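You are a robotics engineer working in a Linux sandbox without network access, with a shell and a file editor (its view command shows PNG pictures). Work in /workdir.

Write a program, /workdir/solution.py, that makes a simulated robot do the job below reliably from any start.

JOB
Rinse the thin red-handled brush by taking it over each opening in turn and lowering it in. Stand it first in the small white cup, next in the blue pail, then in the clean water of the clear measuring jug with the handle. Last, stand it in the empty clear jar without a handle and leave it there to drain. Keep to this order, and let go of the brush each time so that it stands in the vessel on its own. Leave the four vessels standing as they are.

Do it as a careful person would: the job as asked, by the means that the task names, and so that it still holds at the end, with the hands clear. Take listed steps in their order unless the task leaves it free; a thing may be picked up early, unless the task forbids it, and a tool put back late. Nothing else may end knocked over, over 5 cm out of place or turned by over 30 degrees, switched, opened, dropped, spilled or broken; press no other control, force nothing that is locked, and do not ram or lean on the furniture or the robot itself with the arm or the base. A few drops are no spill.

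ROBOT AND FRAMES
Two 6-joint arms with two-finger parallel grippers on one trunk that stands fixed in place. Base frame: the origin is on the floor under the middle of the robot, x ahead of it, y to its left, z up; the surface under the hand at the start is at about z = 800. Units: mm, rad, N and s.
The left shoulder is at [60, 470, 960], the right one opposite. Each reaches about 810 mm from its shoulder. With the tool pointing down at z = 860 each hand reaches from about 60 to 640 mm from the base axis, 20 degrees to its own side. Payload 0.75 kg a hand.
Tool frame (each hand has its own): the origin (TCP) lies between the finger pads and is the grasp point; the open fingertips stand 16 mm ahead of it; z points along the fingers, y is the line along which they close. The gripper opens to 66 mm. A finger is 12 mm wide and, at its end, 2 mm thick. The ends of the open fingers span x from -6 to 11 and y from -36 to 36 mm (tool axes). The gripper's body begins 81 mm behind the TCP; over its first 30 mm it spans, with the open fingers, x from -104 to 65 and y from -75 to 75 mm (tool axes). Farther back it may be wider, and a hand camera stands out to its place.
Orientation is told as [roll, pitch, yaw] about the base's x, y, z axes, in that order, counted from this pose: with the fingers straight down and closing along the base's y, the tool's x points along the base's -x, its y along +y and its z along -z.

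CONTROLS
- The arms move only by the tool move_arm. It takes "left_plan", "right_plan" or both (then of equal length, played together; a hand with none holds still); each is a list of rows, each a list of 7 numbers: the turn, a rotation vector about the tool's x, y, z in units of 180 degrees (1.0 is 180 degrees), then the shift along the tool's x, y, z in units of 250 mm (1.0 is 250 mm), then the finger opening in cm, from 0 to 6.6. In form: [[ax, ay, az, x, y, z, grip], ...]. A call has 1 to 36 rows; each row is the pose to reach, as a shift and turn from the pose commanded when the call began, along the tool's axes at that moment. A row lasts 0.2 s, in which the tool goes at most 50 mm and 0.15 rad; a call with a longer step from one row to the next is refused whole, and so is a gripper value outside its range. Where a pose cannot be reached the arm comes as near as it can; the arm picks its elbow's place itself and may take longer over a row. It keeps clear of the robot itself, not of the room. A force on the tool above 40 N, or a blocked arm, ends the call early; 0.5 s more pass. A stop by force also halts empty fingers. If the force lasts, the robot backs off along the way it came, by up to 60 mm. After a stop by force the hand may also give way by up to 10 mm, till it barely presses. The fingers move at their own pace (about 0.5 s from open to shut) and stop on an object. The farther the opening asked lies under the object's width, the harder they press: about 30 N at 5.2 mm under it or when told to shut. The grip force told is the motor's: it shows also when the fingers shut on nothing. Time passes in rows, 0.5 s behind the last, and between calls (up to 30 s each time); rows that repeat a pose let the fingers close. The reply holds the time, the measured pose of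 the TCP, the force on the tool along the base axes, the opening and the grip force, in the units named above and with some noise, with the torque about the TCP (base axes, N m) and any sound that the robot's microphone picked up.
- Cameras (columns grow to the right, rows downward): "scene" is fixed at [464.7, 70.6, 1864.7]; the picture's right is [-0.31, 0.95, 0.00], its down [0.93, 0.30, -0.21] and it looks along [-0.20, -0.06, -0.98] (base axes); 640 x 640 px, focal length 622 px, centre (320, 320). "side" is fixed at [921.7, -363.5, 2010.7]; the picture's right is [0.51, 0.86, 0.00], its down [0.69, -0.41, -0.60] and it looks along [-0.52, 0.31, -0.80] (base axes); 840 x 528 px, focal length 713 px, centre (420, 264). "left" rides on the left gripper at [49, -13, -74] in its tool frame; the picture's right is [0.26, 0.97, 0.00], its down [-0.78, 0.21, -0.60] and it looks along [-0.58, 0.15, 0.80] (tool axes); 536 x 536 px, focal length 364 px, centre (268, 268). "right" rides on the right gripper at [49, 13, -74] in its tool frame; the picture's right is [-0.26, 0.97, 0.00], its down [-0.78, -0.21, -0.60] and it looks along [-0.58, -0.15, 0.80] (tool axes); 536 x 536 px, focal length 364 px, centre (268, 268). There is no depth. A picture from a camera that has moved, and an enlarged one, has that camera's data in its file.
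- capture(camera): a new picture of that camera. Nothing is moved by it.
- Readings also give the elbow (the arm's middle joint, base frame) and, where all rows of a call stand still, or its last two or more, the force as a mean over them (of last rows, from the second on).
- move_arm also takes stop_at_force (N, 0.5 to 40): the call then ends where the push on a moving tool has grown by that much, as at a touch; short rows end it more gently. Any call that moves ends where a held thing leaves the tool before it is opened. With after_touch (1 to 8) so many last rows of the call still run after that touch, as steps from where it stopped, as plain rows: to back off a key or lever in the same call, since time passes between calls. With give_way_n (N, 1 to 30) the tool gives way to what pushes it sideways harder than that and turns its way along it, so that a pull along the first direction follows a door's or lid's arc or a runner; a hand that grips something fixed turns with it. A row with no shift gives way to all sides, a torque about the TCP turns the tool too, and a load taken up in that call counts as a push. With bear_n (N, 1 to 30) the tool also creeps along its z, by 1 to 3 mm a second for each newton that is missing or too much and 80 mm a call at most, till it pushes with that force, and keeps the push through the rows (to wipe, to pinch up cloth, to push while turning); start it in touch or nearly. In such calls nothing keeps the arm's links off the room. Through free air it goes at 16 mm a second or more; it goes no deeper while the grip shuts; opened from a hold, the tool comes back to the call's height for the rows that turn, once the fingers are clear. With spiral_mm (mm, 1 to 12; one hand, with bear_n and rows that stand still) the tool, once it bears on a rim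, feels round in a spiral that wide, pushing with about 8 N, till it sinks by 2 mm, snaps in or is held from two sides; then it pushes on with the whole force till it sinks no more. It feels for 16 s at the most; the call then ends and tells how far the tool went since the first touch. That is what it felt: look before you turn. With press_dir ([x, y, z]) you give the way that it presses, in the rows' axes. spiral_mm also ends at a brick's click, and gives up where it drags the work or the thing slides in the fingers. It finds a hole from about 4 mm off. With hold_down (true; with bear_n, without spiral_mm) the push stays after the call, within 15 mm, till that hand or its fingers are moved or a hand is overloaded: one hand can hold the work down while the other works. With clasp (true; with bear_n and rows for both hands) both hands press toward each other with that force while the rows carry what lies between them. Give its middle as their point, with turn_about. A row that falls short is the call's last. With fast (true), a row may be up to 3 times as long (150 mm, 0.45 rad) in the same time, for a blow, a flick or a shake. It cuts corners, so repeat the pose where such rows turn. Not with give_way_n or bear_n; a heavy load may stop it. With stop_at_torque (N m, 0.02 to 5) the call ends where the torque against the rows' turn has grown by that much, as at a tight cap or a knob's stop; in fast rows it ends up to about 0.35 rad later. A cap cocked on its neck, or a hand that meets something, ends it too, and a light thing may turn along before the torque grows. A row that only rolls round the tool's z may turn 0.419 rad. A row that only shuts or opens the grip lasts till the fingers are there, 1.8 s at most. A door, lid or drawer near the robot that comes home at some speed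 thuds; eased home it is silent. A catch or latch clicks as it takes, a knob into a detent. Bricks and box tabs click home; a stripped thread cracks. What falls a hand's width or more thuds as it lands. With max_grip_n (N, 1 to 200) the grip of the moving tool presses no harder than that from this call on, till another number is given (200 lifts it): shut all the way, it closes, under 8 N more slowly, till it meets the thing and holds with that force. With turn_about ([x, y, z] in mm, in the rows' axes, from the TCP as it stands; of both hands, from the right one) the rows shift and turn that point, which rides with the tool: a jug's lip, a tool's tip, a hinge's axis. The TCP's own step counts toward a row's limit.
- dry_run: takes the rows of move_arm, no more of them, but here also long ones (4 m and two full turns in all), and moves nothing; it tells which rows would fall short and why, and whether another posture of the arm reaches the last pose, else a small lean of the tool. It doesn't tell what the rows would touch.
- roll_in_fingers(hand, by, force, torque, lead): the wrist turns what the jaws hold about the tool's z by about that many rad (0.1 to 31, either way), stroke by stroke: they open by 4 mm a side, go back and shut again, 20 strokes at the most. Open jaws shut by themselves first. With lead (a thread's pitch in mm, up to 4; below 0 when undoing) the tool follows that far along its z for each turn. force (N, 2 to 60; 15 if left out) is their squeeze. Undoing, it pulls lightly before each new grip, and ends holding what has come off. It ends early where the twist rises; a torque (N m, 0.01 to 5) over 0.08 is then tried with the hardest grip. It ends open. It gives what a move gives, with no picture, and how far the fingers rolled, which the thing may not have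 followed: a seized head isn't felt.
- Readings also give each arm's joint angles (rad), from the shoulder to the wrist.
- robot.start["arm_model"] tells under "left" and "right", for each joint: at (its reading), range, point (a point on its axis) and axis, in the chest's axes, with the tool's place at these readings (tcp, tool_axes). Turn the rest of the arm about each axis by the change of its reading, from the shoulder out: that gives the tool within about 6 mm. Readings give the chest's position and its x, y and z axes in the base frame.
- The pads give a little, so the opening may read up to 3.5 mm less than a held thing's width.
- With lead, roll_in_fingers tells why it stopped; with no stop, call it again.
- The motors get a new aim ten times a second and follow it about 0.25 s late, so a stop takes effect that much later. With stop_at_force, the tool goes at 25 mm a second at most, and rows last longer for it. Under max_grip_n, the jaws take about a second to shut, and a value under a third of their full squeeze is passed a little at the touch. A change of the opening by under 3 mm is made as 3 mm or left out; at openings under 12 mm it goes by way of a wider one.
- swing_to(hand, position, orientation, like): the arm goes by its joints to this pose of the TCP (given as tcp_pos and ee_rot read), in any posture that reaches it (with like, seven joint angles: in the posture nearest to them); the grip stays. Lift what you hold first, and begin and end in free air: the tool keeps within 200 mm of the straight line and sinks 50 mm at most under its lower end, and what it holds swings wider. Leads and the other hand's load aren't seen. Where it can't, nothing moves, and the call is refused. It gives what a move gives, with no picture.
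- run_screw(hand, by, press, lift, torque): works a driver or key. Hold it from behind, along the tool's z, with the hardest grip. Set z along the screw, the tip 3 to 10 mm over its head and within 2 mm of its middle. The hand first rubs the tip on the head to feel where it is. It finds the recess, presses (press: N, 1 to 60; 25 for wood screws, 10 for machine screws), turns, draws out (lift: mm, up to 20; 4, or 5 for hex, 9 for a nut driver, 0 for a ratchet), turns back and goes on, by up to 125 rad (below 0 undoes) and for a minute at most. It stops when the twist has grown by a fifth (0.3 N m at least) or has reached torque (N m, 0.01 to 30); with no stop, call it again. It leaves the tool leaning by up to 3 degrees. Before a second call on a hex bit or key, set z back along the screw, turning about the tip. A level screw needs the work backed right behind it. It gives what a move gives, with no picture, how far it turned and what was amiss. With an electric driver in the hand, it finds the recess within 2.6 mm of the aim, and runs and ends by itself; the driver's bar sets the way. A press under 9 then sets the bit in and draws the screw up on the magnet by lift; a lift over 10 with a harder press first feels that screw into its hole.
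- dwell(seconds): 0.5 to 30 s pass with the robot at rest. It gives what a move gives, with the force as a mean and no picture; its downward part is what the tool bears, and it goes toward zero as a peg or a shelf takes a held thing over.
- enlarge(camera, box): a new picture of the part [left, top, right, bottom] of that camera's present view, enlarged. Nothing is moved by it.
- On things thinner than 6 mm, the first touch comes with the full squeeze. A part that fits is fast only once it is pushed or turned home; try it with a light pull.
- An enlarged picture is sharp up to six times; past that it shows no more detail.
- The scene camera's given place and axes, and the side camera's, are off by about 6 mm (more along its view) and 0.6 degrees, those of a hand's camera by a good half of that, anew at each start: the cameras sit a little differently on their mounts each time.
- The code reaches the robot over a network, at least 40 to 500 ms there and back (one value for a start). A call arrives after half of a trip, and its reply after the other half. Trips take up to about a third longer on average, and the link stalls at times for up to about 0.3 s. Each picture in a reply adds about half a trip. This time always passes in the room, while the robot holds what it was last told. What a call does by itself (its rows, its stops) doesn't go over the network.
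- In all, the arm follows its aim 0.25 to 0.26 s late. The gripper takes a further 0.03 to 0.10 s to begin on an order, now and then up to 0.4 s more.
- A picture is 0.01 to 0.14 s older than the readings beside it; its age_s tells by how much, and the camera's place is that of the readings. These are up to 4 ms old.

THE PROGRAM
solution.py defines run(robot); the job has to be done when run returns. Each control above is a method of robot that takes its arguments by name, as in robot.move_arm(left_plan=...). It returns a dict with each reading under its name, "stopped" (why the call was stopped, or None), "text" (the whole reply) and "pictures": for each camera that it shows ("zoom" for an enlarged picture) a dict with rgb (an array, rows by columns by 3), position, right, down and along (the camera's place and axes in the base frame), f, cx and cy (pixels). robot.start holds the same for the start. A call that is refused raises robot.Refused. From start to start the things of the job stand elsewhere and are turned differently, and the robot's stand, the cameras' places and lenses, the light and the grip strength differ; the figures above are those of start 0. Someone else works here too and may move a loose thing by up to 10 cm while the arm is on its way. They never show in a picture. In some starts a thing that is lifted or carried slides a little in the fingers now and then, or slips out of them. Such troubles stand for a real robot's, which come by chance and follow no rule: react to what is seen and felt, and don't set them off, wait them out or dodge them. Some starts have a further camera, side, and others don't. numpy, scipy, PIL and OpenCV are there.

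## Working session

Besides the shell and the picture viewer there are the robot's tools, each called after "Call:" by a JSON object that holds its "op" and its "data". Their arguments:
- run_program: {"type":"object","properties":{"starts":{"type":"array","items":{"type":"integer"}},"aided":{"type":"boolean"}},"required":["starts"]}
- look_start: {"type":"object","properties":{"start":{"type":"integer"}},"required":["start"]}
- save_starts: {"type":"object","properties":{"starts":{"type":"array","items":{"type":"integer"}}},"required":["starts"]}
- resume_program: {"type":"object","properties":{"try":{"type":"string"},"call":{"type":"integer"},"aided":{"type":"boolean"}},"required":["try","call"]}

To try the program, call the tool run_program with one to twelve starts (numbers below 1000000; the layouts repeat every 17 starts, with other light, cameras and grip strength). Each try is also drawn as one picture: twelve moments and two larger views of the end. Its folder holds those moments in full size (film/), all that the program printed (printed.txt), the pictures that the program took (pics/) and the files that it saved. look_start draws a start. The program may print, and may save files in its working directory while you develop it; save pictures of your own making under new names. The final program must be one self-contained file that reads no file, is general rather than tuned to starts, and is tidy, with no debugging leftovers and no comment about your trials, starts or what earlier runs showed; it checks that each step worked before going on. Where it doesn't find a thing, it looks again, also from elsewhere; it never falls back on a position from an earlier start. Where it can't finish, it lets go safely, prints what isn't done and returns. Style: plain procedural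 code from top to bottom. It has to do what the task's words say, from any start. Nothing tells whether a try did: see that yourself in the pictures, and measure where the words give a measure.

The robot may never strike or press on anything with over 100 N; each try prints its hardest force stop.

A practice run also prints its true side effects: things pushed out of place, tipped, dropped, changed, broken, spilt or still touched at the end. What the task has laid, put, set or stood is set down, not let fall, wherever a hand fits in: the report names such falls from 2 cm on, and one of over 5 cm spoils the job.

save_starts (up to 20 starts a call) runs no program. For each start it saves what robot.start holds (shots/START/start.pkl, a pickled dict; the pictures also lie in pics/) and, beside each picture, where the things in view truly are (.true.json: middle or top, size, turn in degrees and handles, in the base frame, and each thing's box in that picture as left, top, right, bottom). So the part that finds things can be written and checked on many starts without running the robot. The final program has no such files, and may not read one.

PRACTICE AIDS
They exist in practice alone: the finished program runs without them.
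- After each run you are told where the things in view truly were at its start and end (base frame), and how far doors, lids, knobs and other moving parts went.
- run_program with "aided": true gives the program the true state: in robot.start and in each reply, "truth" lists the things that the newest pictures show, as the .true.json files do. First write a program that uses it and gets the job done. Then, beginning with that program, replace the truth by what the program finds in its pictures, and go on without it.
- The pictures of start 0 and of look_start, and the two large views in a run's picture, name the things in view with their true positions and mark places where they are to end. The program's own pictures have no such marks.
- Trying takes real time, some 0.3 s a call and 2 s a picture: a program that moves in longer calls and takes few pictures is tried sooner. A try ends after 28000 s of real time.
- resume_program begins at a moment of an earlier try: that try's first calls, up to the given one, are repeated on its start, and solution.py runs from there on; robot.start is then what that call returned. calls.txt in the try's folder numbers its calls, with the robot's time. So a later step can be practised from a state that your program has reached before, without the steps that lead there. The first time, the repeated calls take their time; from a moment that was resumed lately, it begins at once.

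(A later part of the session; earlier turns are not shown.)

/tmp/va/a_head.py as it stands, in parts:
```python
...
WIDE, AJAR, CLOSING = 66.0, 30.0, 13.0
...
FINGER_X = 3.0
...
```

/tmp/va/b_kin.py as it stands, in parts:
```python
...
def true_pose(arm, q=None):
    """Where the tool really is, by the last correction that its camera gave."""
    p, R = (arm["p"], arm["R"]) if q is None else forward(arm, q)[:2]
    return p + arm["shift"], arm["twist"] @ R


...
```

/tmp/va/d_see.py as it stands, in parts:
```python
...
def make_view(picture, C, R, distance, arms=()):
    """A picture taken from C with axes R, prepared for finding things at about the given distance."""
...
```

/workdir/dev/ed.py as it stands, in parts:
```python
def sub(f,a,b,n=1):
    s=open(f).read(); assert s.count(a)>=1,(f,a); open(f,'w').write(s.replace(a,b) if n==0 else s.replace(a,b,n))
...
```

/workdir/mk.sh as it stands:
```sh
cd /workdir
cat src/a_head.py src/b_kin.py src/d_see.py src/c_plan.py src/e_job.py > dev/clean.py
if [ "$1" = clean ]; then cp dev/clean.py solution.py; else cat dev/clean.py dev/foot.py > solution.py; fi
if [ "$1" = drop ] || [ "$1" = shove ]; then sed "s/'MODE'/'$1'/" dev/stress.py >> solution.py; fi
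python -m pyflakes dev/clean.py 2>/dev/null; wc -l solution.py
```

```bash
cd /workdir; cat src/c_plan.py src/e_job.py; cat dev/foot.py
```

```text
# ---------------------------------------------------------------- planning

def pinch_hold(station, angle, depth):
    """Butt and axis, in tool axes, of a brush pinched at a station along it, at an angle to the fingers."""
    axis = np.array([np.sin(np.radians(angle)), 0, np.cos(np.radians(angle))])
    return np.array([FINGER_X, 0, depth]) - station * axis, axis


def tool_for(hold, tip, axis, roll):
    """Tool pose that gives the held brush this tip and axis; roll turns the hand round the brush."""
    x = unit(np.cross([0, 1, 0], hold[1]))
    R = attitude(*lean_of(axis), roll) @ np.array([x, np.cross(hold[1], x), hold[1]])
    return tip - rotate(R, tip_of(hold)), R


def above(world, name):
    return np.r_[world["places"][name], TABLE + VESSELS[name]["height"] + HOVER]


def lifted_tip(world, brush, source):
    """Where the bristles go when the brush is taken up: over the vessel's middle, or up from the table."""
    return above(world, source) if source else tip_of(brush) + 110 * UP - 30 * brush[1]


def posture_cost(world, arm, hold, brush, roll, raised):
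    """Cost of each way to stand by the brush, hold it and have it raised: high where space or joint range is short."""
    p, R = tool_for(hold, tip_of(brush), brush[1], roll)
    q = inverse(arm, np.stack([p, p - STANDOFF * R[..., 2], p + raised - tip_of(brush)]), R)
    room = joint_room(q).min(0)
    able = (room > 0.04) & (np.ptp(q, axis=0).max(-1) < 1.2)
    q, room, R = q[:, able], room[able], R[able]
    gap = np.inf
    for postures, opening in ((q, AJAR), (q[:1], CLOSING)):
        P, radii, fingers = arm_balls(arm, postures, opening)
        gaps = gap_to_vessels(world["places"], P) - radii
        gap = np.minimum(gap, np.where(fingers, 3 * gaps, np.minimum(gaps, gap_to_furniture(P) - radii)).min((0, 2)))
    cost = np.full(able.shape, np.inf)
    cost[able] = (np.where(gap > 3, np.maximum(0, 30 - gap) / 9, np.inf) ** 2 + (np.maximum(0, 0.3 - room) / 0.12) ** 2
                  + (np.maximum(0, 0.95 - q[..., 2].min(0)) / 0.3) ** 2 + (np.maximum(0, 0.6 - q[..., 4].min(0)) / 0.25) ** 2
                  + 0.3 * q[0, :, 3] ** 2 + 2 * (1 + R[:, 2, 2]) ** 2 + 2 * R[:, 2, 1] ** 2)
    return cost


def stance(world, name, azimuth, gap):
    """The brush as it is let go: bristles near the corner of the floor, shaft a gap short of the rim."""
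    return leaning_brush(world["places"], name, azimuth, VESSELS[name]["corner"] - 5, gap)


def placing_costs(world, arm, hold, name):
    """Cost of each of the stances in which the held brush may be stood in a vessel."""
    azimuth, gap, roll = STANCES.T
    brush = stance(world, name, azimuth, gap)
    resting = leaning_brush(world["places"], name, azimuth, VESSELS[name]["corner"])
    sinking = BRUSH_LENGTH / 2 * (resting[1][:, 2] - brush[1][:, 2])
    others = {other: xy for other, xy in world["places"].items() if other != name}
    crowding = np.maximum(0, 45 - gap_to_vessels(others, brush_points(*brush, 6)).min(-1))
    return posture_cost(world, arm, hold, brush, roll, above(world, name)) + (sinking / 8) ** 2 + (crowding / 10) ** 2


def pick_options(world, brush, source, target, onward, lying=False):
    """For each hand and hold, the cost, by pose of the brush and roll, of taking it to the target and on from there."""
    options = []
    brush = brush[0][..., None, :], brush[1][..., None, :]
    for arm in world["arms"].values():
        for station, angle in grid(*(LYING_PINCHES if lying else STANDING_PINCHES)):
            hold = pinch_hold(station, angle, 15 if lying else 7)
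            cost = posture_cost(world, arm, hold, brush, ROLLS, lifted_tip(world, brush, source))
            cost += (max(0, 44 - np.linalg.norm(brush_points(*hold) - arm["mount"][0], axis=1).min()) / 10) ** 2
            if lying:
                cost += ((station - 100) / 42) ** 2 + 10 * (abs(angle) > 90) + np.where(np.abs(np.sin(ROLLS)) < 0.01, 0, np.inf)
            else:
                cost += ((station - 55) / 26) ** 2
            if target and np.isfinite(cost).any():
                cost += (placing_costs(world, arm, hold, target) + onward).min()
            if np.isfinite(cost).any():
                options.append((cost, arm, hold))
    return options


def onward_costs(world, name):
    """Cost, for each of the stances in a vessel, of taking the brush on from there through the vessels that remain."""
    if name not in ORDER[:-1]:
        return 0
    following = ORDER[ORDER.index(name) + 1]
    brush = leaning_brush(world["places"], name, ROLLS, VESSELS[name]["corner"])
    cost = np.full(len(ROLLS), 60.0)
    for option in pick_options(world, brush, name, following, onward_costs(world, following)):
        cost = np.minimum(cost, option[0].min(1))
    cost = np.minimum(cost - cost.min(), 20)
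    return np.interp(STANCES[:, 0], ROLLS, 0.7 * cost + 0.15 * (np.roll(cost, 1) + np.roll(cost, -1)))


def plan_pick(world, target, onward):
    """The best hand, hold and roll for taking the brush to the target (or just for taking it up), or None."""
    brush = world["brush"]
    options = pick_options(world, brush, vessel_holding(world["places"], brush), target, onward, is_lying(brush))
    if not options:
        return None
    cost, arm, hold = min(options, key=lambda option: option[0].min())
    return arm, hold, ROLLS[cost.argmin()]


def plan_stance(world, arm, name, onward):
    """Azimuth, gap and roll of the best stance for the brush as it is held, or None."""
    azimuth, gap, roll = STANCES.T
    q = inverse(arm, *tool_for(arm["held"], above(world, name), stance(world, name, azimuth, gap)[1], roll))
    cost = placing_costs(world, arm, arm["held"], name) + onward + 0.4 * np.abs(q - arm["q"]).sum(1)
    return STANCES[cost.argmin()] if np.isfinite(cost.min()) else None


def plan_lay_down(world, arm, name):
    """Tool pose that lays the held brush, as flat as may be, on a free part of the table near the named vessel."""
    spots = np.array(list(world["places"].values()))
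    xs, ys = np.linspace(spots[:, 0].min(), spots[:, 0].max(), 6), np.arange(spots[:, 1].min() - 200, spots[:, 1].max() + 200, 40)
    x, y, azimuth, slope, roll = grid(xs, ys, ROLLS[::2], np.radians([0, 12, 25, 45]), [0, np.pi]).T
    axis = attitude(azimuth, np.pi / 2 - slope, 0)[..., 2]
    tip = np.c_[x, y, LYING + 0 * x] + BRUSH_LENGTH / 2 * axis * [1, 1, 0]
    brush = tip - BRUSH_LENGTH * axis, axis
    crowding = np.maximum(0, 80 - gap_to_vessels(world["places"], brush_points(*brush, 8)).min(-1))
    cost = np.minimum(posture_cost(world, arm, arm["held"], brush, roll, tip + 110 * UP), 1000)
    cost += (crowding / 10) ** 2 + 60 * slope + np.hypot(x - world["places"][name][0], y - world["places"][name][1]) / 100
    cost += 1000 * (gap_to_vessels(world["places"], tip * [1, 1, 0] + TABLE * UP) < 10)
    best = cost.argmin()
    return tool_for(arm["held"], tip[best], axis[best], roll[best])


# ---------------------------------------------------------------- the job

def park(robot, world, arm, y=500.0, x=400.0):
    """Puts a hand aside, with its camera looking along the row of vessels."""
    side = -SIDE[arm["name"]]
    goal = inverse(arm, np.array([x, side * y, TABLE + 360]), attitude(side * np.pi / 2, 0.55, 0))
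    if np.abs(goal - arm["q"]).max() > 0.15:
        travel(robot, world, arm, goal)
    if arm["held"] is None and arm["opening"] != WIDE:
        set_fingers(robot, arm, WIDE)


def survey(robot, world):
    """Finds the vessels and the brush with the hands out of the way, from other spots too if need be."""
    for y, x in ((500, 400), (380, 300), (330, 430), (560, 330)):
        for arm in world["arms"].values():
            park(robot, world, arm, y, x)
            if arm["mount"] is None:
                picture = robot.capture(camera=arm["name"])["pictures"][arm["name"]]
                arm["mount"] = calibrate_mount(robot.start, arm["name"], picture)
        look(robot, world)
        if expected_brush(world) is not None and len(world["seen"]) == len(ORDER):
            break
    return expected_brush(world) is not None and len(world["places"]) == len(ORDER)


def let_go(robot, arm):
    """Opens the fingers and draws them back."""
    set_fingers(robot, arm, AJAR)
    p, R = true_pose(arm)
    slide_to(robot, arm, p - STANDOFF * R[:, 2], R, 18.0)


def pick(robot, world, arm, hold, roll):
    """Takes the brush up. Returns whether it is in the fingers."""
    source, lying = vessel_holding(world["places"], world["brush"]), is_lying(world["brush"])
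    set_fingers(robot, arm, AJAR)
    p, R = tool_for(hold, tip_of(world["brush"]), world["brush"][1], roll)
    if not (travel(robot, world, arm, inverse(arm, p - STANDOFF * R[:, 2], R)) and look_closely(robot, world, source)):
        return False
    p, R = tool_for(hold, tip_of(world["brush"]), world["brush"][1], roll)
    there = settle_at(robot, arm, p - 22 * R[:, 2], R) and look_closely(robot, world, source)
    if there:
        p, R = tool_for(hold, tip_of(world["brush"]), world["brush"][1], roll)
        there = feel_down(robot, arm, p, R) if lying else settle_at(robot, arm, p, R)
    thickness = 2 * brush_radius(-hold[0] @ hold[1])
    if there and set_fingers(robot, arm, 0) and has_grip(arm) and arm["width"] < thickness + 2:
        arm["held"] = hold
        arm["shift"] = arm["shift"] + lying * (p - true_pose(arm)[0]) * UP
        slide_to(robot, arm, p + 20 * UP, R)
        if arm["held"] is not None:
            slide_to(robot, arm, p + lifted_tip(world, world["brush"], source) - tip_of(world["brush"]), R, 16.0)
        look_closely(robot, world)
    if arm["held"] is None:
        let_go(robot, arm)
    return arm["held"] is not None


def lower(robot, world, arm, name, azimuth, gap, roll):
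    """Lowers the brush from over the opening until its bristles are seen on the floor. Returns whether they are."""
    for height, leeway in ((VESSELS[name]["height"] + HOVER, None), (25, 4), (0, 4), (0, 8), (0, 12)):
        brush = stance(world, name, azimuth, gap)
        way = above(world, name) - tip_of(brush)
        p, R = tool_for(arm["held"], tip_of(brush) + way * min(1, height / way[2]), brush[1], roll)
        if not slide_to(robot, arm, p, R, free=height > 0) or (leeway and not look_closely(robot, world, name)):
            break
        if arm["held"] is None:
            break
        if leeway and vessel_holding(world["places"], world["brush"]) == name and tip_of(world["brush"])[2] < FLOOR + leeway:
            return True
    if arm["held"] is not None:
        p, R = true_pose(arm)
        slide_to(robot, arm, p + UP * max(0, above(world, name)[2] - tip_of(held_brush(arm))[2]), R)
    return False


def stand(robot, world, arm, name, onward):
    """Carries the held brush over a vessel's opening, lowers it in and lets go. Returns whether it came to that."""
    surveyed = False
    for _ in range(7):
        choice = None if arm["held"] is None else plan_stance(world, arm, name, onward)
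        if choice is None:
            break
        azimuth, gap, roll = choice
        pose = tool_for(arm["held"], above(world, name), stance(world, name, azimuth, gap)[1], roll)
        arrived = travel(robot, world, arm, inverse(arm, *pose))
        as_expected = look_closely(robot, world, name)
        if arm["held"] is None:
            break
        if world["brush"] is None or not (name in world["seen"] or surveyed):
            surveyed = survey(robot, world)
        elif arrived and as_expected and lower(robot, world, arm, name, *choice):
            let_go(robot, arm)
            world["brush"] = leaning_brush(world["places"], name, azimuth, VESSELS[name]["corner"])
            robot.dwell(seconds=2)
            look_closely(robot, world, name)
            return True
    return False


def lay_down(robot, world, arm, name):
    """Brings the held brush down on to the table."""
    p, R = plan_lay_down(world, arm, name)
    travel(robot, world, arm, inverse(arm, p + 110 * UP, R))
    slide_to(robot, arm, p + 25 * UP, R)
    feel_down(robot, arm, p, R)


def transfer(robot, world, names):
    """Takes the brush to the first of the named vessels that it can be brought to, or else to a better place on the table.

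    Returns the vessel in which it has been stood, or None."""
    for skipped, target in enumerate(names + (None,)):
        onward = onward_costs(world, target)
        plan = plan_pick(world, target, onward)
        if plan:
            break
    else:
        return None
    arm = plan[0]
    nearest = max(SIDE[arm["name"]] * y for y in (world["places"][target or names[0]][1], world["brush"][0][1]))
    park(robot, world, world["arms"][OTHER[arm["name"]]], np.clip(nearest + 480, 300, 550))
    if not (look(robot, world) and pick(robot, world, *plan)):
        return None
    for name in names[skipped:]:
        if arm["held"] is not None and stand(robot, world, arm, name, onward if name == target else onward_costs(world, name)):
            return name
    if arm["held"] is not None:
        lay_down(robot, world, arm, names[0])
    let_go(robot, arm)
    return None


def run(robot):
    world = dict(places={}, seen=[], gone=[], brush=None, scene=camera_pose(robot.start["pictures"]["scene"]),
                 arms={hand: make_arm(robot.start, hand) for hand in HANDS})
    if not survey(robot, world):
        missing = [name for name in ORDER if name not in world["places"]] + ["brush"] * (world["brush"] is None)
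        print("Nothing done. Not found:", ", ".join(missing))
        return
    # A step counts once the brush is seen standing where it was set down. From an earlier vessel, the rinsing goes on anew.
    step = 0
    for _ in range(TRANSFERS):
        stood = transfer(robot, world, ORDER[step::-1])
        confirmed = stood in ORDER[:-1] and stood == vessel_holding(world["places"], world["brush"])
        if not (confirmed or survey(robot, world)):
            break
        name = vessel_holding(world["places"], world["brush"])
        if name in ORDER[:step] or name == stood == ORDER[step]:
            step = ORDER.index(name) + 1
        if step == len(ORDER):
            print("Done: the brush has stood in the cup, the pail and the jug, and is left in the jar.")
            return
    print("Not done: the brush has yet to be stood in the", ", ".join(ORDER[step:]))


# ======== dev footer
import pickle, time, traceback
np.set_printoptions(precision=1, suppress=True, linewidth=220)
_NM={'mixing cup':'cup','water pail':'pail','measuring jug':'jug','clear water jar':'jar'}
_S=dict(truth={}, clock=0, n=0, calls=0, pics=[], reply=None, fits=[])
_out=open('log.txt','w')
def _p(*a):
    print('%3d %5.1f'%(_S['calls'],_S['clock']),*a,file=_out,flush=True)
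def _truexy():
    o={}
    for t in _S['truth'].values():
        if t['name'] in _NM:
            c=np.array(t['centre'][:2]); a=np.radians(t['yaw'])
            if _NM[t['name']]=='jug':
                d=np.array(t['handles'][0][:2])-c; c=c-15*d/np.linalg.norm(d)
            if _NM[t['name']]=='pail': c=c+2*np.array([np.sin(a),-np.cos(a)])
            o[_NM[t['name']]]=c
    return o
def _truebrush():
    t=_S['truth'].get('red round brush')
    if t:
        a=np.radians(t['yaw']); c=np.array(t['centre']); h=t['foot_top_z'][1]-t['foot_top_z'][0]
        tl=np.arcsin(np.clip(h/210.24,0,1))-0.048 if h>22 else 0.
        ax=np.array([np.cos(a)*np.cos(tl),np.sin(a)*np.cos(tl),-np.sin(tl)])
        return c-105*ax, ax
class _Spy:
    def __init__(s,r): s.r=r; s.start=r.start; s.Refused=r.Refused
    def __getattr__(s,k):
        def f(**kw):
            rep=getattr(s.r,k)(**kw); _S['calls']+=1
            _S['clock']=rep.get('clock',_S['clock'])
            for t in rep.get('truth') or []: _S['truth'][t['name']]=t
            if rep.get('stopped'): _p('STOPPED',k,rep['stopped'],'|',rep['text'][:300].replace('\n',' '))
            if k in('capture','enlarge'): _S['pics']+=list(rep['pictures'].values())
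            else: _S['reply']=rep
            return rep
        return f
_look,_adjust=look,adjust
def adjust(views,*a):
    r=_adjust(views,*a)
    if len(views)>1: _S['fits'].append(r)
    return r
def look(robot,world,focus=None):
    _S.update(pics=[],fits=[],truth={}); t0=time.process_time(); import copy; w0=copy.deepcopy(world)
    ok=_look(robot,world,focus); _S['n']+=1
    pickle.dump(dict(world=w0,focus=focus,reply={k:v for k,v in _S['reply'].items() if k!='pictures'},truth=_S['truth'],pics=[dict(p,rgb=cv2.imencode('.png',p['rgb'])[1]) for p in _S['pics']]),open('look%02d.pkl'%_S['n'],'wb'))
    fit=[f for f in _S['fits'] if f['places'] is world['places']]
    if not fit: _p('LOOK',_S['n'],'nothing'); return ok
    views,places,brush,sup,strain=[fit[0][k] for k in ('views','places','brush','support','strain')]
    msg='LOOK %d %s t%.1f sup %s brush %s others %s strain %d'%(_S['n'],ok,time.process_time()-t0,sup[:,:4].round().astype(int).tolist(),sup[:,4].round().astype(int).tolist(),[int(f['support'][:,4].sum()) for f in _S['fits'] if f is not fit[0]],strain)
    msg+=' vis %s seen %s'%(fit[0]['visible'].sum(1).astype(int),','.join(world['seen'])+' GONE'*len(world['gone'])+','.join(world['gone']))
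    for n in places:
        if n in w0['places'] and np.linalg.norm(places[n]-w0['places'][n])>2.5: msg+=' MOVED %s %s'%(n,places[n]-w0['places'][n])
    for (h,a),v in zip(world['arms'].items(),views[1:]):
        if np.abs(a['q']-w0['arms'][h]['seen_at']).max()>.01: msg+='\n            %s fix %s'%(h,v['fix']*[1,1,1,57,57,57])
        if a['held'] is not None: msg+=' held %s %.0f tipshift %s w %.1f'%(a['held'][0],np.degrees(np.arctan2(a['held'][1][0],a['held'][1][2])),tip_of(a['held'])-tip_of(w0['arms'][h]['held']),a['width'])
    tb,tx=_truebrush(),_truexy()
    if brush is not None:
        msg+='\n            tip %s lean %.0f in %s'%(tip_of(brush),np.degrees(lean_of(brush[1])[1]),vessel_holding(places,brush))
        if tb is not None and tx:
            n=min(tx,key=lambda n:np.linalg.norm(tx[n]-tip_of(tb)[:2])); g=np.r_[places.get(n,tx[n])-tx[n],0]
            msg+=' ERR butt %s tip %s gauge %s truetip %s'%(brush[0]-tb[0]-g,tip_of(brush)-tip_of(tb)-g,g[:2],tip_of(tb)-np.r_[tx[n],800])
    _p(msg)
    tiles=[]
    for pic,v in zip(_S['pics'],views):
        im=np.ascontiguousarray(pic['rgb']).copy(); P,T,sh=outlines(v['C'],places,brush)
        for p,s in zip(project(v,P,T)[0],sh):
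            if abs(p)<2000: cv2.circle(im,(int((p.real-.5)*16),int((p.imag-.5)*16)),14,(0,255,0) if s[4]>0 else (255,255,0),-1,cv2.LINE_AA,4)
        tiles.append(cv2.resize(im,(536,536),interpolation=cv2.INTER_AREA))
    cv2.imwrite('look%02d.jpg'%_S['n'],np.hstack(tiles)[...,::-1])
    return ok
def _wrap(name,show):
    f=globals()[name]
    def g(*a,**k):
        t0=time.process_time(); r=f(*a,**k); m=show(r,*a,**k)
        if m: _p(name,m,'t%.1f'%(time.process_time()-t0) if time.process_time()-t0>1 else '')
        return r
    globals()[name]=g
_wrap('slide_to',lambda r,rb,arm,p,R,*a,**k:'%s err %s %.1f deg F %s'%(r,true_pose(arm)[0]-p,np.degrees(np.linalg.norm(to_rotvec(true_pose(arm)[1].T@R))),np.array(_S['reply'][arm['name']+'_ft_force']).round()))
_wrap('travel',lambda r,rb,w,arm,q:'%s %s q %s err %s margin %.0f'%(arm['name'],r,q,arm['p']-forward(arm,q)[0],_S['margin']))
_wrap('route_margin',lambda r,*a:_S.update(margin=r))
_wrap('set_fingers',lambda r,rb,arm,o:'%s %s %.1f F %s'%(arm['name'],r,arm['width'],np.array(_S['reply'][arm['name']+'_ft_force']).round()) if o==0 else '')
_wrap('plan_pick',lambda r,w,t,o:'%s: %s'%(t,r and '%s station %.0f angle %.0f roll %.0f'%(r[0]['name'],(np.array([3,0,7])-r[1][0])@r[1][1],np.degrees(np.arcsin(r[1][1][0])),np.degrees(r[2]))))
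_wrap('plan_stance',lambda r,w,arm,n,o:'%s: %s'%(n,r if r is None else r*[57.3,1,57.3]))
_wrap('feel_down',lambda r,rb,arm,p,R:'ends %s'%(true_pose(arm)[0]-p))
_wrap('survey',lambda r,*a:str(r))
_wrap('plan_lay_down',lambda r,*a:str(r[0]))
_wrap('transfer',lambda r,rb,w,t:'=========== %s %s'%(t[0],r==t[0] or r))
_run=run
def run(robot):
    try: _run(_Spy(robot))
    except Exception: _p(traceback.format_exc()); raise
```

```bash
cd /workdir; cp /tmp/va/d_see.py src/d_see.py; cat dev/ed.py; sed -i 's/(25, 4), (0, 4), (0, 8), (0, 12))/(25, 4), (0, 6), (0, 9), (0, 12))/' src/e_job.py; awk 'length>130 {print FILENAME":"FNR": "length": "$0}' src/*.py; cat dev/set.txt | head -3; wc -l dev/set.txt; cat dev/rs.py
```

```text
def sub(f,a,b,n=1):
    s=open(f).read(); assert s.count(a)>=1,(f,a); open(f,'w').write(s.replace(a,b) if n==0 else s.replace(a,b,n))
H,K,S,P,J=['/workdir/src/%s.py'%n for n in ('a_head','b_kin','d_see','c_plan','e_job')]
src/b_kin.py:53: 154:                shift=np.zeros(3), twist=np.eye(3), errors=[], unsure=2.8, seen_at=np.zeros(6), bias=np.zeros((2, 6)), opening=WIDE, held=None, mount=None)
src/b_kin.py:100: 136:     rows = [np.eye(9, 10) / np.repeat([0.015, 0.045, 7], 3)[:, None]] + [e / np.repeat([2.5, 0.012], 3)[:, None] for e in arm["errors"]]
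src/b_kin.py:124: 133:     fingers = [(FINGER_X - 0.05 * back + sx * (3 + 0.27 * back), sy * (opening / 2 + 2.4 + 0.24 * back), 14 - back, 3 + 0.135 * back)
src/d_see.py:259: 132:         carry[15 + 3 * i:18 + 3 * i, 6 * i:6 * i + 6] = np.c_[np.eye(3), np.cross(true_pose(view["arm"])[0] - view["C"], np.eye(3))]
src/d_see.py:455: 133:     return dict(make_view(picture, C, R, distance, world["arms"].values()), doubt=np.repeat(doubt, 3), arm=world["arms"].get(camera))
runs/010_start1012
runs/010_start1013
runs/010_start1014
12 dev/set.txt
import sys
tag=sys.argv[1]; quiet=len(sys.argv)>2; sys.argv=sys.argv[:1]
exec(open('/workdir/dev/replay.py').read())
R=sum([pickle.load(open(f,'rb')) for f in sorted(glob.glob(f'dev/R/{tag}/*.pkl'))],[])
E=np.array([r['err'] for r in R if 'err' in r]); m=np.maximum(np.linalg.norm(E[:,:3],axis=1),np.linalg.norm(E[:,3:],axis=1))
print(len(R),'notfound',sum(not r['found'] for r in R),'notok',sum(not r['ok'] for r in R),'rms',np.sqrt((E**2).mean(0)),'mean',E.mean(0),'pct',np.percentile(m,[50,75,90,97,99,100]),'t %.1f'%np.mean([r['t'] for r in R]))
V=np.array([(r['sup'][i,:4].sum(),r['vis'][i],r['doubt'][i],np.linalg.norm(r['fix'][i,:3]),np.linalg.norm(r['fix'][i,3:])) for r in R for i in (1,2) if r['n']>1])
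k=V[:,1]>60; print('share pct',np.percentile(V[k,0]/V[k,1],[0,1,3,10,25,50,90]),'n',k.sum(),'of',len(k))
k=(V[:,0]>40)&(V[:,2]>.02); print('fix',k.sum(),np.percentile(V[k,3],[50,90,99,100]),np.percentile(V[k,4],[50,90,99,100]))
for r in R if not quiet else ():
    if not r['found'] or ('err' in r and np.abs(r['err']).max()>7) or (not r['ok'] and r['n']>1): print(' '.join(line(r).split()))
```

```bash
cd /workdir; cat > /tmp/e.py <<'EOF'
exec(open('/workdir/dev/ed.py').read())
sub(K,'''               shift=np.zeros(3), twist=np.eye(3), errors=[], unsure=2.8, seen_at=np.zeros(6), bias=np.zeros((2, 6)), opening=WIDE, held=None, mount=None)''',
'''               shift=np.zeros(3), twist=np.eye(3), errors=[], unsure=2.8, seen_at=np.zeros(6), mount=None,
               bias=np.zeros((2, 6)), opening=WIDE, held=None)''')
sub(K,'''    rows = [np.eye(9, 10) / np.repeat([0.015, 0.045, 7], 3)[:, None]] + [e / np.repeat([2.5, 0.012], 3)[:, None] for e in arm["errors"]]
    rows = np.vstack(rows)
''','''    rows = np.vstack([np.eye(9, 10) / np.repeat([0.015, 0.045, 7], 3)[:, None]]
                     + [error / np.repeat([2.5, 0.012], 3)[:, None] for error in arm["errors"]])
''')
sub(K,'''    fingers = [(FINGER_X - 0.05 * back + sx * (3 + 0.27 * back), sy * (opening / 2 + 2.4 + 0.24 * back), 14 - back, 3 + 0.135 * back)
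               for back in''','''    fingers = [(FINGER_X - 0.05 * back + sx * (3 + 0.27 * back), sy * (opening / 2 + 2.4 + 0.24 * back), 14 - back,
                3 + 0.135 * back) for back in''')
sub(S,'''        carry[15 + 3 * i:18 + 3 * i, 6 * i:6 * i + 6] = np.c_[np.eye(3), np.cross(true_pose(view["arm"])[0] - view["C"], np.eye(3))]
''','''        lever = true_pose(view["arm"])[0] - view["C"]
        carry[15 + 3 * i:18 + 3 * i, 6 * i:6 * i + 6] = np.c_[np.eye(3), np.cross(lever, np.eye(3))]
''')
sub(S,'''    return dict(make_view(picture, C, R, distance, world["arms"].values()), doubt=np.repeat(doubt, 3), arm=world["arms"].get(camera))
''','''    view = make_view(picture, C, R, distance, world["arms"].values())
    return dict(view, doubt=np.repeat(doubt, 3), arm=world["arms"].get(camera))
''')
EOF
python /tmp/e.py; awk 'length>130 {print FILENAME":"FNR": "length": "$0}' src/*.py; sed -n 122,132p src/b_kin.py; sh mk.sh; cat dev/rp.py; (cat dev/set.txt | timeout 560 xargs -P2 -n1 python dev/rp.py v6 >/dev/null 2>&1; ls dev/R/v6 | wc -l)
```

```text
def gripper_balls(opening):
    """Balls (x, y, z, radius) in tool axes that cover the fingers, and those that cover the rest of the hand."""
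    fingers = [(FINGER_X - 0.05 * back + sx * (3 + 0.27 * back), sy * (opening / 2 + 2.4 + 0.24 * back), 14 - back,
                3 + 0.135 * back) for back in (0, 6, 13, 21, 30, 41, 54, 69) for sx in (-1, 1) for sy in (-1, 1)]
    body = [(0, y, -96, 26) for y in (-58, -29, 0, 29, 58)]
    body += [(0, 0, -128, 36), (0, 0, -165, 36), (0, 0, -200, 42), (-48, 0, -118, 20),
             (-86, -8, -107, 32), (-86, 8, -107, 32), (55, -12, -81, 17), (55, 12, -81, 17)]
    return np.array(fingers, float), np.array(body, float)


1255 solution.py
# python dev/rp.py tag dir  -> one replay, pickled
import sys
tag,d=sys.argv[1:3]; sys.argv=sys.argv[:1]
exec(open('/workdir/dev/replay.py').read())
os.makedirs(f'dev/R/{tag}',exist_ok=True)
pickle.dump(replay(d,18 if "1016" in d else 46),open(f'dev/R/{tag}/{d.split("/")[-1]}.pkl','wb'))
9
```

```bash
cd /workdir; ls dev/R/v6; for d in $(cat dev/set.txt); do [ -f dev/R/v6/$(basename $d).pkl ] || echo $d; done | timeout 500 xargs -P2 -n1 python dev/rp.py v6 >/dev/null 2>&1; python dev/rs.py v6; ls dev/R
```

```text
010_start1012.pkl
010_start1013.pkl
010_start1014.pkl
010_start1015.pkl
010_start1017.pkl
010_start1018.pkl
010_start1019.pkl
010_start1020.pkl
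010_start1021.pkl
404 notfound 0 notok 14 rms [1.19 1.76 2.03 1.52 2.14 1.26] mean [-0.07  0.12 -1.21  0.45 -0.11 -0.1 ] pct [ 2.6   3.51  4.38  7.7  10.32 16.62] t 2.9
share pct [0.14 0.23 0.27 0.32 0.34 0.38 0.47] n 688 of 784
fix 81 [ 2.84  5.23  9.68 11.95] [0.52 1.03 1.78 2.37]
010_start1013 9 True cup err [ 1.9 -1.2 1.6 1.6 -8.7 -2.8] held [ -1.6 -0.2 12.1 -1. -0.1 -10.8] sup [33 17 19] ves [ 75 21 141] vis [111 43 319] alts [(59, 16, 7), (69, 9, 2)]
010_start1013 10 True cup err [ 1.7 -0.9 10.4 4.5 -16. 0.5] held [-6.4 0.2 12. -7.8 -0.2 -7.5] sup [39 10 16] ves [ 72 15 135] vis [112 47 302] alts [(56, 18, 7), (65, 16, 3)]
010_start1015 5 True pail err [-0.1 0.5 -5.1 -0.9 0.1 7.8] held [ 2.6 0.2 10.8 5.3 0.2 -12.1] sup [ 6 45 32] ves [262 23 149] vis [415 44 338] alts [(76, 4, 4), (84, 8, 6)]
010_start1015 6 True cup err [ 2.5 -6.4 -0.8 -3.2 8.4 3. ] held [-1.3 -0.4 -0.4 -1.4 0.4 1. ] sup [17 35 29] ves [167 0 184] vis [268 0 412] alts [(81, 8, 6), (74, 11, 8)]
010_start1015 7 True cup err [ 1. -2.6 -2.4 -4.5 7.2 0.5] held [ 0.4 0.1 -4.2 0.1 0.4 -0.9] sup [20 34 19] ves [116 16 167] vis [203 36 347] alts [(73, 7, 6), (73, 7, 6)]
010_start1018 21 False pail err [ 5.9 -1.6 7. -6.9 1.3 -7.4] held [ -7.5 1. -6.4 26. -3.8 -35.7] sup [28 6 12] ves [478 286 0] vis [819 756 0] alts [(1, 27, 4), (45, 7, 7)]
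010_start1018 22 True jug err [ 0.7 8.1 -6.5 -2.2 -5.4 2.6] held [ 1.7 0.8 -0.6 -2. -1.6 3.2] sup [15 34 24] ves [325 290 0] vis [636 676 0] alts [(74, 8, 5), (74, 8, 5)]
010_start1018 23 True jug err [ 0.6 10.4 -6.5 -1.3 -5.4 1.8] held [ 0.5 0.3 -0.4 -0.4 -0.8 0.4] sup [17 39 23] ves [320 291 0] vis [625 676 0] alts [(79, 10, 2), (79, 10, 2)]
010_start1018 24 True jug err [ 0.5 6.1 -4.6 -0.9 -7. 1.9] held [ 1.3 -0.4 -2.2 -0.7 0.9 -0.1] sup [14 37 21] ves [210 256 21] vis [411 669 52] alts [(71, 7, 3), (70, 10, 2)]
010_start1021 5 True pail err [-0.6 10.8 -0.5 1.1 10.8 0. ] held [ 0.6 -0.2 -1.1 0.9 -0.3 0.4] sup [12 20 11] ves [175 5 123] vis [256 10 276] alts [(44, 11, 3), (43, 13, 4)]
015_start3007 21 False None err None held [ 0.9 1.3 1.2 33.1 -2.4 -10.4] sup [34 0 16] ves [481 216 26] vis [785 759 79] alts None
a
b
c
evid_2000.pkl
evid_2001.pkl
evid_2002.pkl
evid_2003.pkl
evid_2004.pkl
evid_2005.pkl
evid_2006.pkl
evid_2007.pkl
evid_2008.pkl
evid_2009.pkl
evid_2010.pkl
evid_2011.pkl
g1
g2
new
old
v6
```

```bash
cd /workdir; ls -lt dev/R | head -8; for t in g1 g2 c new; do echo == $t; python dev/rs.py $t | cut -c1-200 | head -16; done
```

```text
total 380
drwxr-xr-x 2 agent agent  4096 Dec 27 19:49 v6
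drwxr-xr-x 2 agent agent  4096 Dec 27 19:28 old
drwxr-xr-x 2 agent agent  4096 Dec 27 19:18 new
drwxr-xr-x 2 agent agent  4096 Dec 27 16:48 g2
drwxr-xr-x 2 agent agent  4096 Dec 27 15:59 g1
-rw-r--r-- 1 agent agent 27819 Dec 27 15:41 evid_2011.pkl
-rw-r--r-- 1 agent agent 26896 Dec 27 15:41 evid_2010.pkl
== g1
662 notfound 0 notok 26 rms [1.42 1.97 3.99 1.66 1.99 3.56] mean [-0.29  0.07 -1.91  0.68 -0.24  0.02] pct [ 3.05  4.11  5.63  7.74 13.35 47.6 ] t 2.3
share pct [0.04 0.25 0.28 0.32 0.35 0.38 0.48] n 1156 of 1284
fix 154 [2.57 5.3  7.25 8.31] [0.59 1.24 1.63 2.05]
009_start7 24 False jug err [ 0. 0.6 -3.9 1.6 -1.8 -1.9] held None sup [46 17 24] ves [531 351 300] vis [1012 946 840] alts [(-76, 185, 6), (88, 4, 11)]
009_start7 28 True jug err [-1. 1.8 -8.2 -0.1 -3.3 -5.2] held [ 1.3 0.5 1.7 0. -0.1 -0.1] sup [ 8 19 28] ves [270 187 19] vis [574 564 54] alts [(56, 8, 4), (51, 19, 4)]
009_start7 29 True jug err [ 0.3 2.5 -7.3 -0.2 -0. -5.9] held [ 0.2 0.2 0.5 -0.2 0.1 -0.2] sup [23 10 25] ves [142 201 35] vis [361 520 104] alts [(58, 7, 4), (60, 12, 3)]
009_start8 5 True cup err [ 3. -10.4 -1.8 1.3 -5.6 0.3] held [-1.3 0.4 -0.3 -0.9 -0.1 -2.3] sup [36 21 40] ves [210 0 120] vis [287 0 359] alts [(96, 10, 7), (91, 8, 10)]
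010_start1012 6 True cup err [ 0.5 0.3 0.6 1.2 -7.7 -2.2] held [ 0.1 0.9 2.6 0.7 0.1 -1.7] sup [36 30 42] ves [ 56 0 138] vis [ 96 0 319] alts [(109, 8, 5), (99, 9, 4)]
010_start1013 9 False cup err [ 2.5 -2.5 0.4 0.8 -8.8 -2.7] held [ -1.6 -0.4 14.5 -0.5 -0.1 -11.6] sup [38 20 18] ves [ 74 16 144] vis [118 44 322] alts [(60, 15, 9), (77, 9, 4)]
010_start1013 10 False cup err [ 0.9 -3.2 -0.6 1.3 -10.2 -5.1] held [ 2.3 -0.2 14.7 0. 0. -12. ] sup [38 13 20] ves [ 71 13 135] vis [120 48 303] alts [(53, 17, 7), (71, 10, 3)]
010_start1013 11 True cup err [ 1.4 1.1 4.4 1.9 -9.3 -0.4] held [ 0.5 0.7 1. 0.3 -0.6 -0.1] sup [41 21 22] ves [ 80 0 154] vis [132 0 363] alts [(84, 9, 4), (86, 3, 7)]
010_start1015 6 True cup err [ 1.3 -2.9 -8. -3. 5.1 -6. ] held [ 1.6 -0.4 5.3 2.8 0.6 -4.2] sup [20 35 19] ves [169 0 185] vis [273 0 414] alts [(67, 7, 4), (74, 8, 4)]
010_start1015 7 True cup err [ 0.5 -1.7 -11. -4.8 4.7 -9. ] held [-0.1 -0.2 -0. -0.1 0.2 -0. ] sup [22 34 14] ves [125 12 170] vis [212 52 346] alts [(69, 11, 3), (69, 11, 3)]
010_start1016 7 True cup err [ 3.6 2.9 -20.3 3.1 2.9 25. ] held [-0. -0.1 -0. 0.4 0.2 1.1] sup [ 0 18 0] ves [530 18 247] vis [998 36 807] alts [(18, 25, 4), (2, 43, 4)]
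010_start1016 9 True cup err [ 3. 5. -10.6 2. 5.5 10.9] held [ 0.3 -0.1 -0.1 0.8 -0.4 1.1] sup [ 0 25 0] ves [520 91 134] vis [998 186 363] alts [(25, 11, 5), (26, 9, 5)]
010_start1016 11 True cup err [ 3.9 1.1 -31.8 2.2 2. 30.6] held [-0.1 0.1 0. -0. -0.5 0.2] sup [ 0 24 0] ves [529 36 236] vis [999 103 803] alts [(24, 32, 2), (24, 29, 2)]
== g2
662 notfound 0 notok 26 rms [1.43 1.98 3.9  1.49 2.02 3.56] mean [-0.35  0.08 -1.77  0.58 -0.18  0.01] pct [ 2.91  3.86  5.71  8.16 13.43 47.6 ] t 2.1
share pct [0.04 0.25 0.29 0.32 0.35 0.38 0.47] n 1157 of 1284
fix 154 [2.6  5.19 6.88 8.31] [0.63 1.24 1.59 2.05]
009_start4 29 True jar err [-0.9 0.8 -4.2 2.1 -7.3 -0.3] held None sup [42 21 12] ves [293 258 153] vis [522 727 399] alts [(75, 7, 5), (78, 4, 4), (72, 8, 5)]
009_start7 24 False jug err [-0. 0.8 -3.4 0.9 -1.3 -1.8] held None sup [48 18 25] ves [529 351 300] vis [1012 946 840] alts [(-76, 185, 6), (90, 3, 12)]
009_start7 28 True jug err [-1. 1.9 -8.3 -0.1 -3.4 -5.2] held [ 1.3 0.5 1.8 -0. -0.1 -0.1] sup [ 8 19 28] ves [270 186 21] vis [574 564 55] alts [(55, 8, 4), (50, 19, 5)]
009_start7 29 True jug err [ 0.3 3.1 -7.3 -0.1 0.1 -5.7] held [ 0.4 0.1 0.3 -0.1 0.1 -0.4] sup [23 10 25] ves [142 202 34] vis [361 520 104] alts [(58, 7, 3), (59, 12, 3)]
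009_start8 5 True cup err [ 3. -10.4 -1.8 1.3 -5.6 0.3] held [-1.3 0.4 -0.3 -0.9 -0.1 -2.3] sup [36 21 40] ves [210 0 120] vis [287 0 359] alts [(96, 10, 7), (91, 8, 10)]
010_start1012 6 True cup err [ 0.5 0.3 0.6 1.2 -7.7 -2.2] held [ 0.1 0.9 2.6 0.7 0.1 -1.7] sup [36 30 42] ves [ 56 0 138] vis [ 96 0 319] alts [(109, 8, 5), (99, 9, 4)]
010_start1013 9 False cup err [ 2.5 -2.5 0.4 0.8 -8.8 -2.7] held [ -1.6 -0.4 14.5 -0.5 -0.1 -11.6] sup [38 20 18] ves [ 74 16 144] vis [118 44 322] alts [(60, 15, 9), (77, 9, 4)]
010_start1013 10 False cup err [ 0.9 -3.2 -0.6 1.3 -10.2 -5.1] held [ 2.3 -0.2 14.7 0. 0. -12. ] sup [38 13 20] ves [ 71 13 135] vis [120 48 303] alts [(53, 17, 7), (71, 10, 3)]
010_start1013 11 True cup err [ 1.4 1.1 4.4 1.9 -9.3 -0.4] held [ 0.5 0.7 1. 0.3 -0.6 -0.1] sup [41 21 22] ves [ 80 0 154] vis [132 0 363] alts [(84, 9, 4), (86, 3, 7)]
010_start1015 6 True cup err [ 1.3 -2.9 -8. -3. 5.1 -6. ] held [ 1.6 -0.4 5.3 2.8 0.6 -4.2] sup [20 35 19] ves [169 0 185] vis [273 0 414] alts [(67, 7, 4), (74, 8, 4)]
010_start1015 7 True cup err [ 0.5 -1.7 -11. -4.8 4.7 -9. ] held [-0.1 -0.2 -0. -0.1 0.2 -0. ] sup [22 34 14] ves [125 12 170] vis [212 52 346] alts [(69, 11, 3), (69, 11, 3)]
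010_start1016 7 True cup err [ 3.6 2.9 -20.3 3.1 2.9 25. ] held [-0. -0.1 -0. 0.4 0.2 1.1] sup [ 0 18 0] ves [530 18 247] vis [998 36 807] alts [(18, 25, 4), (2, 43, 4)]
010_start1016 9 True cup err [ 3. 5. -10.6 2. 5.5 10.9] held [ 0.3 -0.1 -0.1 0.8 -0.4 1.1] sup [ 0 25 0] ves [520 91 134] vis [998 186 363] alts [(25, 11, 5), (26, 9, 5)]
== c
108 notfound 0 notok 5 rms [1.54 1.79 3.12 1.83 2.16 2.24] mean [-0.68  0.09 -2.23  0.59 -0.95 -0.61] pct [ 3.49  4.68  6.18  7.63  8.63 11.23] t 2.2
share pct [0.26 0.28 0.3  0.32 0.34 0.37 0.49] n 192 of 208
fix 27 [3.01 5.3  7.77 8.31] [0.64 1.26 1.35 1.36]
009_start7 24 False jug err [ 0. 0.6 -3.9 1.6 -1.8 -1.9] held None sup [46 17 24] ves [531 351 300] vis [1012 946 840] alts [(-76, 185, 6), (88, 4, 11)]
009_start7 28 True jug err [-1. 1.8 -8.2 -0.1 -3.3 -5.2] held [ 1.3 0.5 1.7 0. -0.1 -0.1] sup [ 8 19 28] ves [270 187 19] vis [574 564 54] alts [(56, 8, 4), (51, 19, 4)]
009_start7 29 True jug err [ 0.3 2.5 -7.3 -0.2 -0. -5.9] held [ 0.2 0.2 0.5 -0.2 0.1 -0.2] sup [23 10 25] ves [142 201 35] vis [361 520 104] alts [(58, 7, 4), (60, 12, 3)]
010_start1015 6 True cup err [ 1.3 -2.9 -8. -3. 5.1 -6. ] held [ 1.6 -0.4 5.3 2.8 0.6 -4.2] sup [20 35 19] ves [169 0 185] vis [273 0 414] alts [(67, 7, 4), (74, 8, 4)]
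010_start1015 7 True cup err [ 0.5 -1.7 -11. -4.8 4.7 -9. ] held [-0.1 -0.2 -0. -0.1 0.2 -0. ] sup [22 34 14] ves [125 12 170] vis [212 52 346] alts [(69, 11, 3), (69, 11, 3)]
== new
404 notfound 0 notok 16 rms [1.26 1.68 2.04 1.49 2.22 1.38] mean [-0.07  0.11 -1.12  0.61 -0.11 -0.12] pct [ 2.64  3.53  4.35  6.87 10.79 16.59] t 3.0
share pct [0.12 0.24 0.29 0.32 0.35 0.38 0.48] n 691 of 784
fix 81 [2.4  4.81 7.45 8.01] [0.5  0.98 2.05 2.32]
010_start1013 9 False cup err [ 1.3 2.2 3.2 1.5 -10.2 -3.9] held [ -2.1 -0.3 14.2 -0.4 -0. -12.3] sup [36 18 17] ves [ 78 20 144] vis [109 43 320] alts [(50, 17, 7), (71, 10, 2)]
010_start1013 10 False cup err [ 1.9 -0.6 10.9 4.5 -15.9 0.9] held [-7. -0. 14.9 -8.5 0.1 -9.9] sup [39 9 16] ves [ 75 14 137] vis [113 47 304] alts [(53, 20, 6), (64, 16, 2)]
010_start1017 33 False jar err [-2.3 -1.7 -1.8 -0. 2.7 0.3] held None sup [44 0 27] ves [244 206 130] vis [438 610 314] alts [(65, 3, 9), (23, 439, 4), (70, 3, 5), (65, 2, 5), (24, 582, 5)]
010_start1018 21 False pail err [ 6.4 -1.9 2.9 -2.4 0.4 -7.3] held [ -3.7 0.8 -5.6 23. -3.6 -27.9] sup [33 4 13] ves [480 293 0] vis [819 762 0] alts [(4, 25, 5), (49, 7, 8)]
010_start1018 31 True jar err [ 2.6 6.8 -2.9 -1.9 11.2 -1.5] held [-1.3 0.1 0.3 -2.3 0.2 1.8] sup [ 0 39 22] ves [210 293 14] vis [352 741 63] alts [(61, 11, 7), (60, 12, 8)]
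010_start1020 23 True jar err [ 3.2 -5.8 -0.9 -2.2 14.9 1.2] held [ 0. 0.3 -0. -0.4 -0.6 0.3] sup [ 0 40 33] ves [499 339 61] vis [969 863 218] alts [(73, 15, 3), (76, 8, 3)]
010_start1021 5 True pail err [-0.5 10.2 -0.2 1. 10.2 -0.5] held [ 0.1 -0.3 -1. 0.3 -0.2 -0.2] sup [15 20 12] ves [176 5 123] vis [256 8 275] alts [(47, 10, 1), (47, 13, 2)]
010_start1022 7 True cup err [ 6. -3.2 6. 1.9 -0.3 8.6] held [-0.6 0. 0.5 -0.1 0.1 -2.2] sup [18 25 23] ves [160 0 185] vis [204 0 455] alts [(66, 9, 5), (66, 11, 6)]
010_start1022 8 True cup err [ 6. -2.2 5.1 1.7 -0.8 7.4] held [ 1.5 0.3 1. 1.9 -0.2 -1.9] sup [18 25 20] ves [149 0 194] vis [193 18 475] alts [(63, 7, 4), (60, 11, 6)]
```

```bash
cd /workdir; cp -r src dev/src_v6; sh mk.sh; df -h /workdir | tail -1
```

```text
1255 solution.py
/dev/vda        252G   11G   71G  13% /
```

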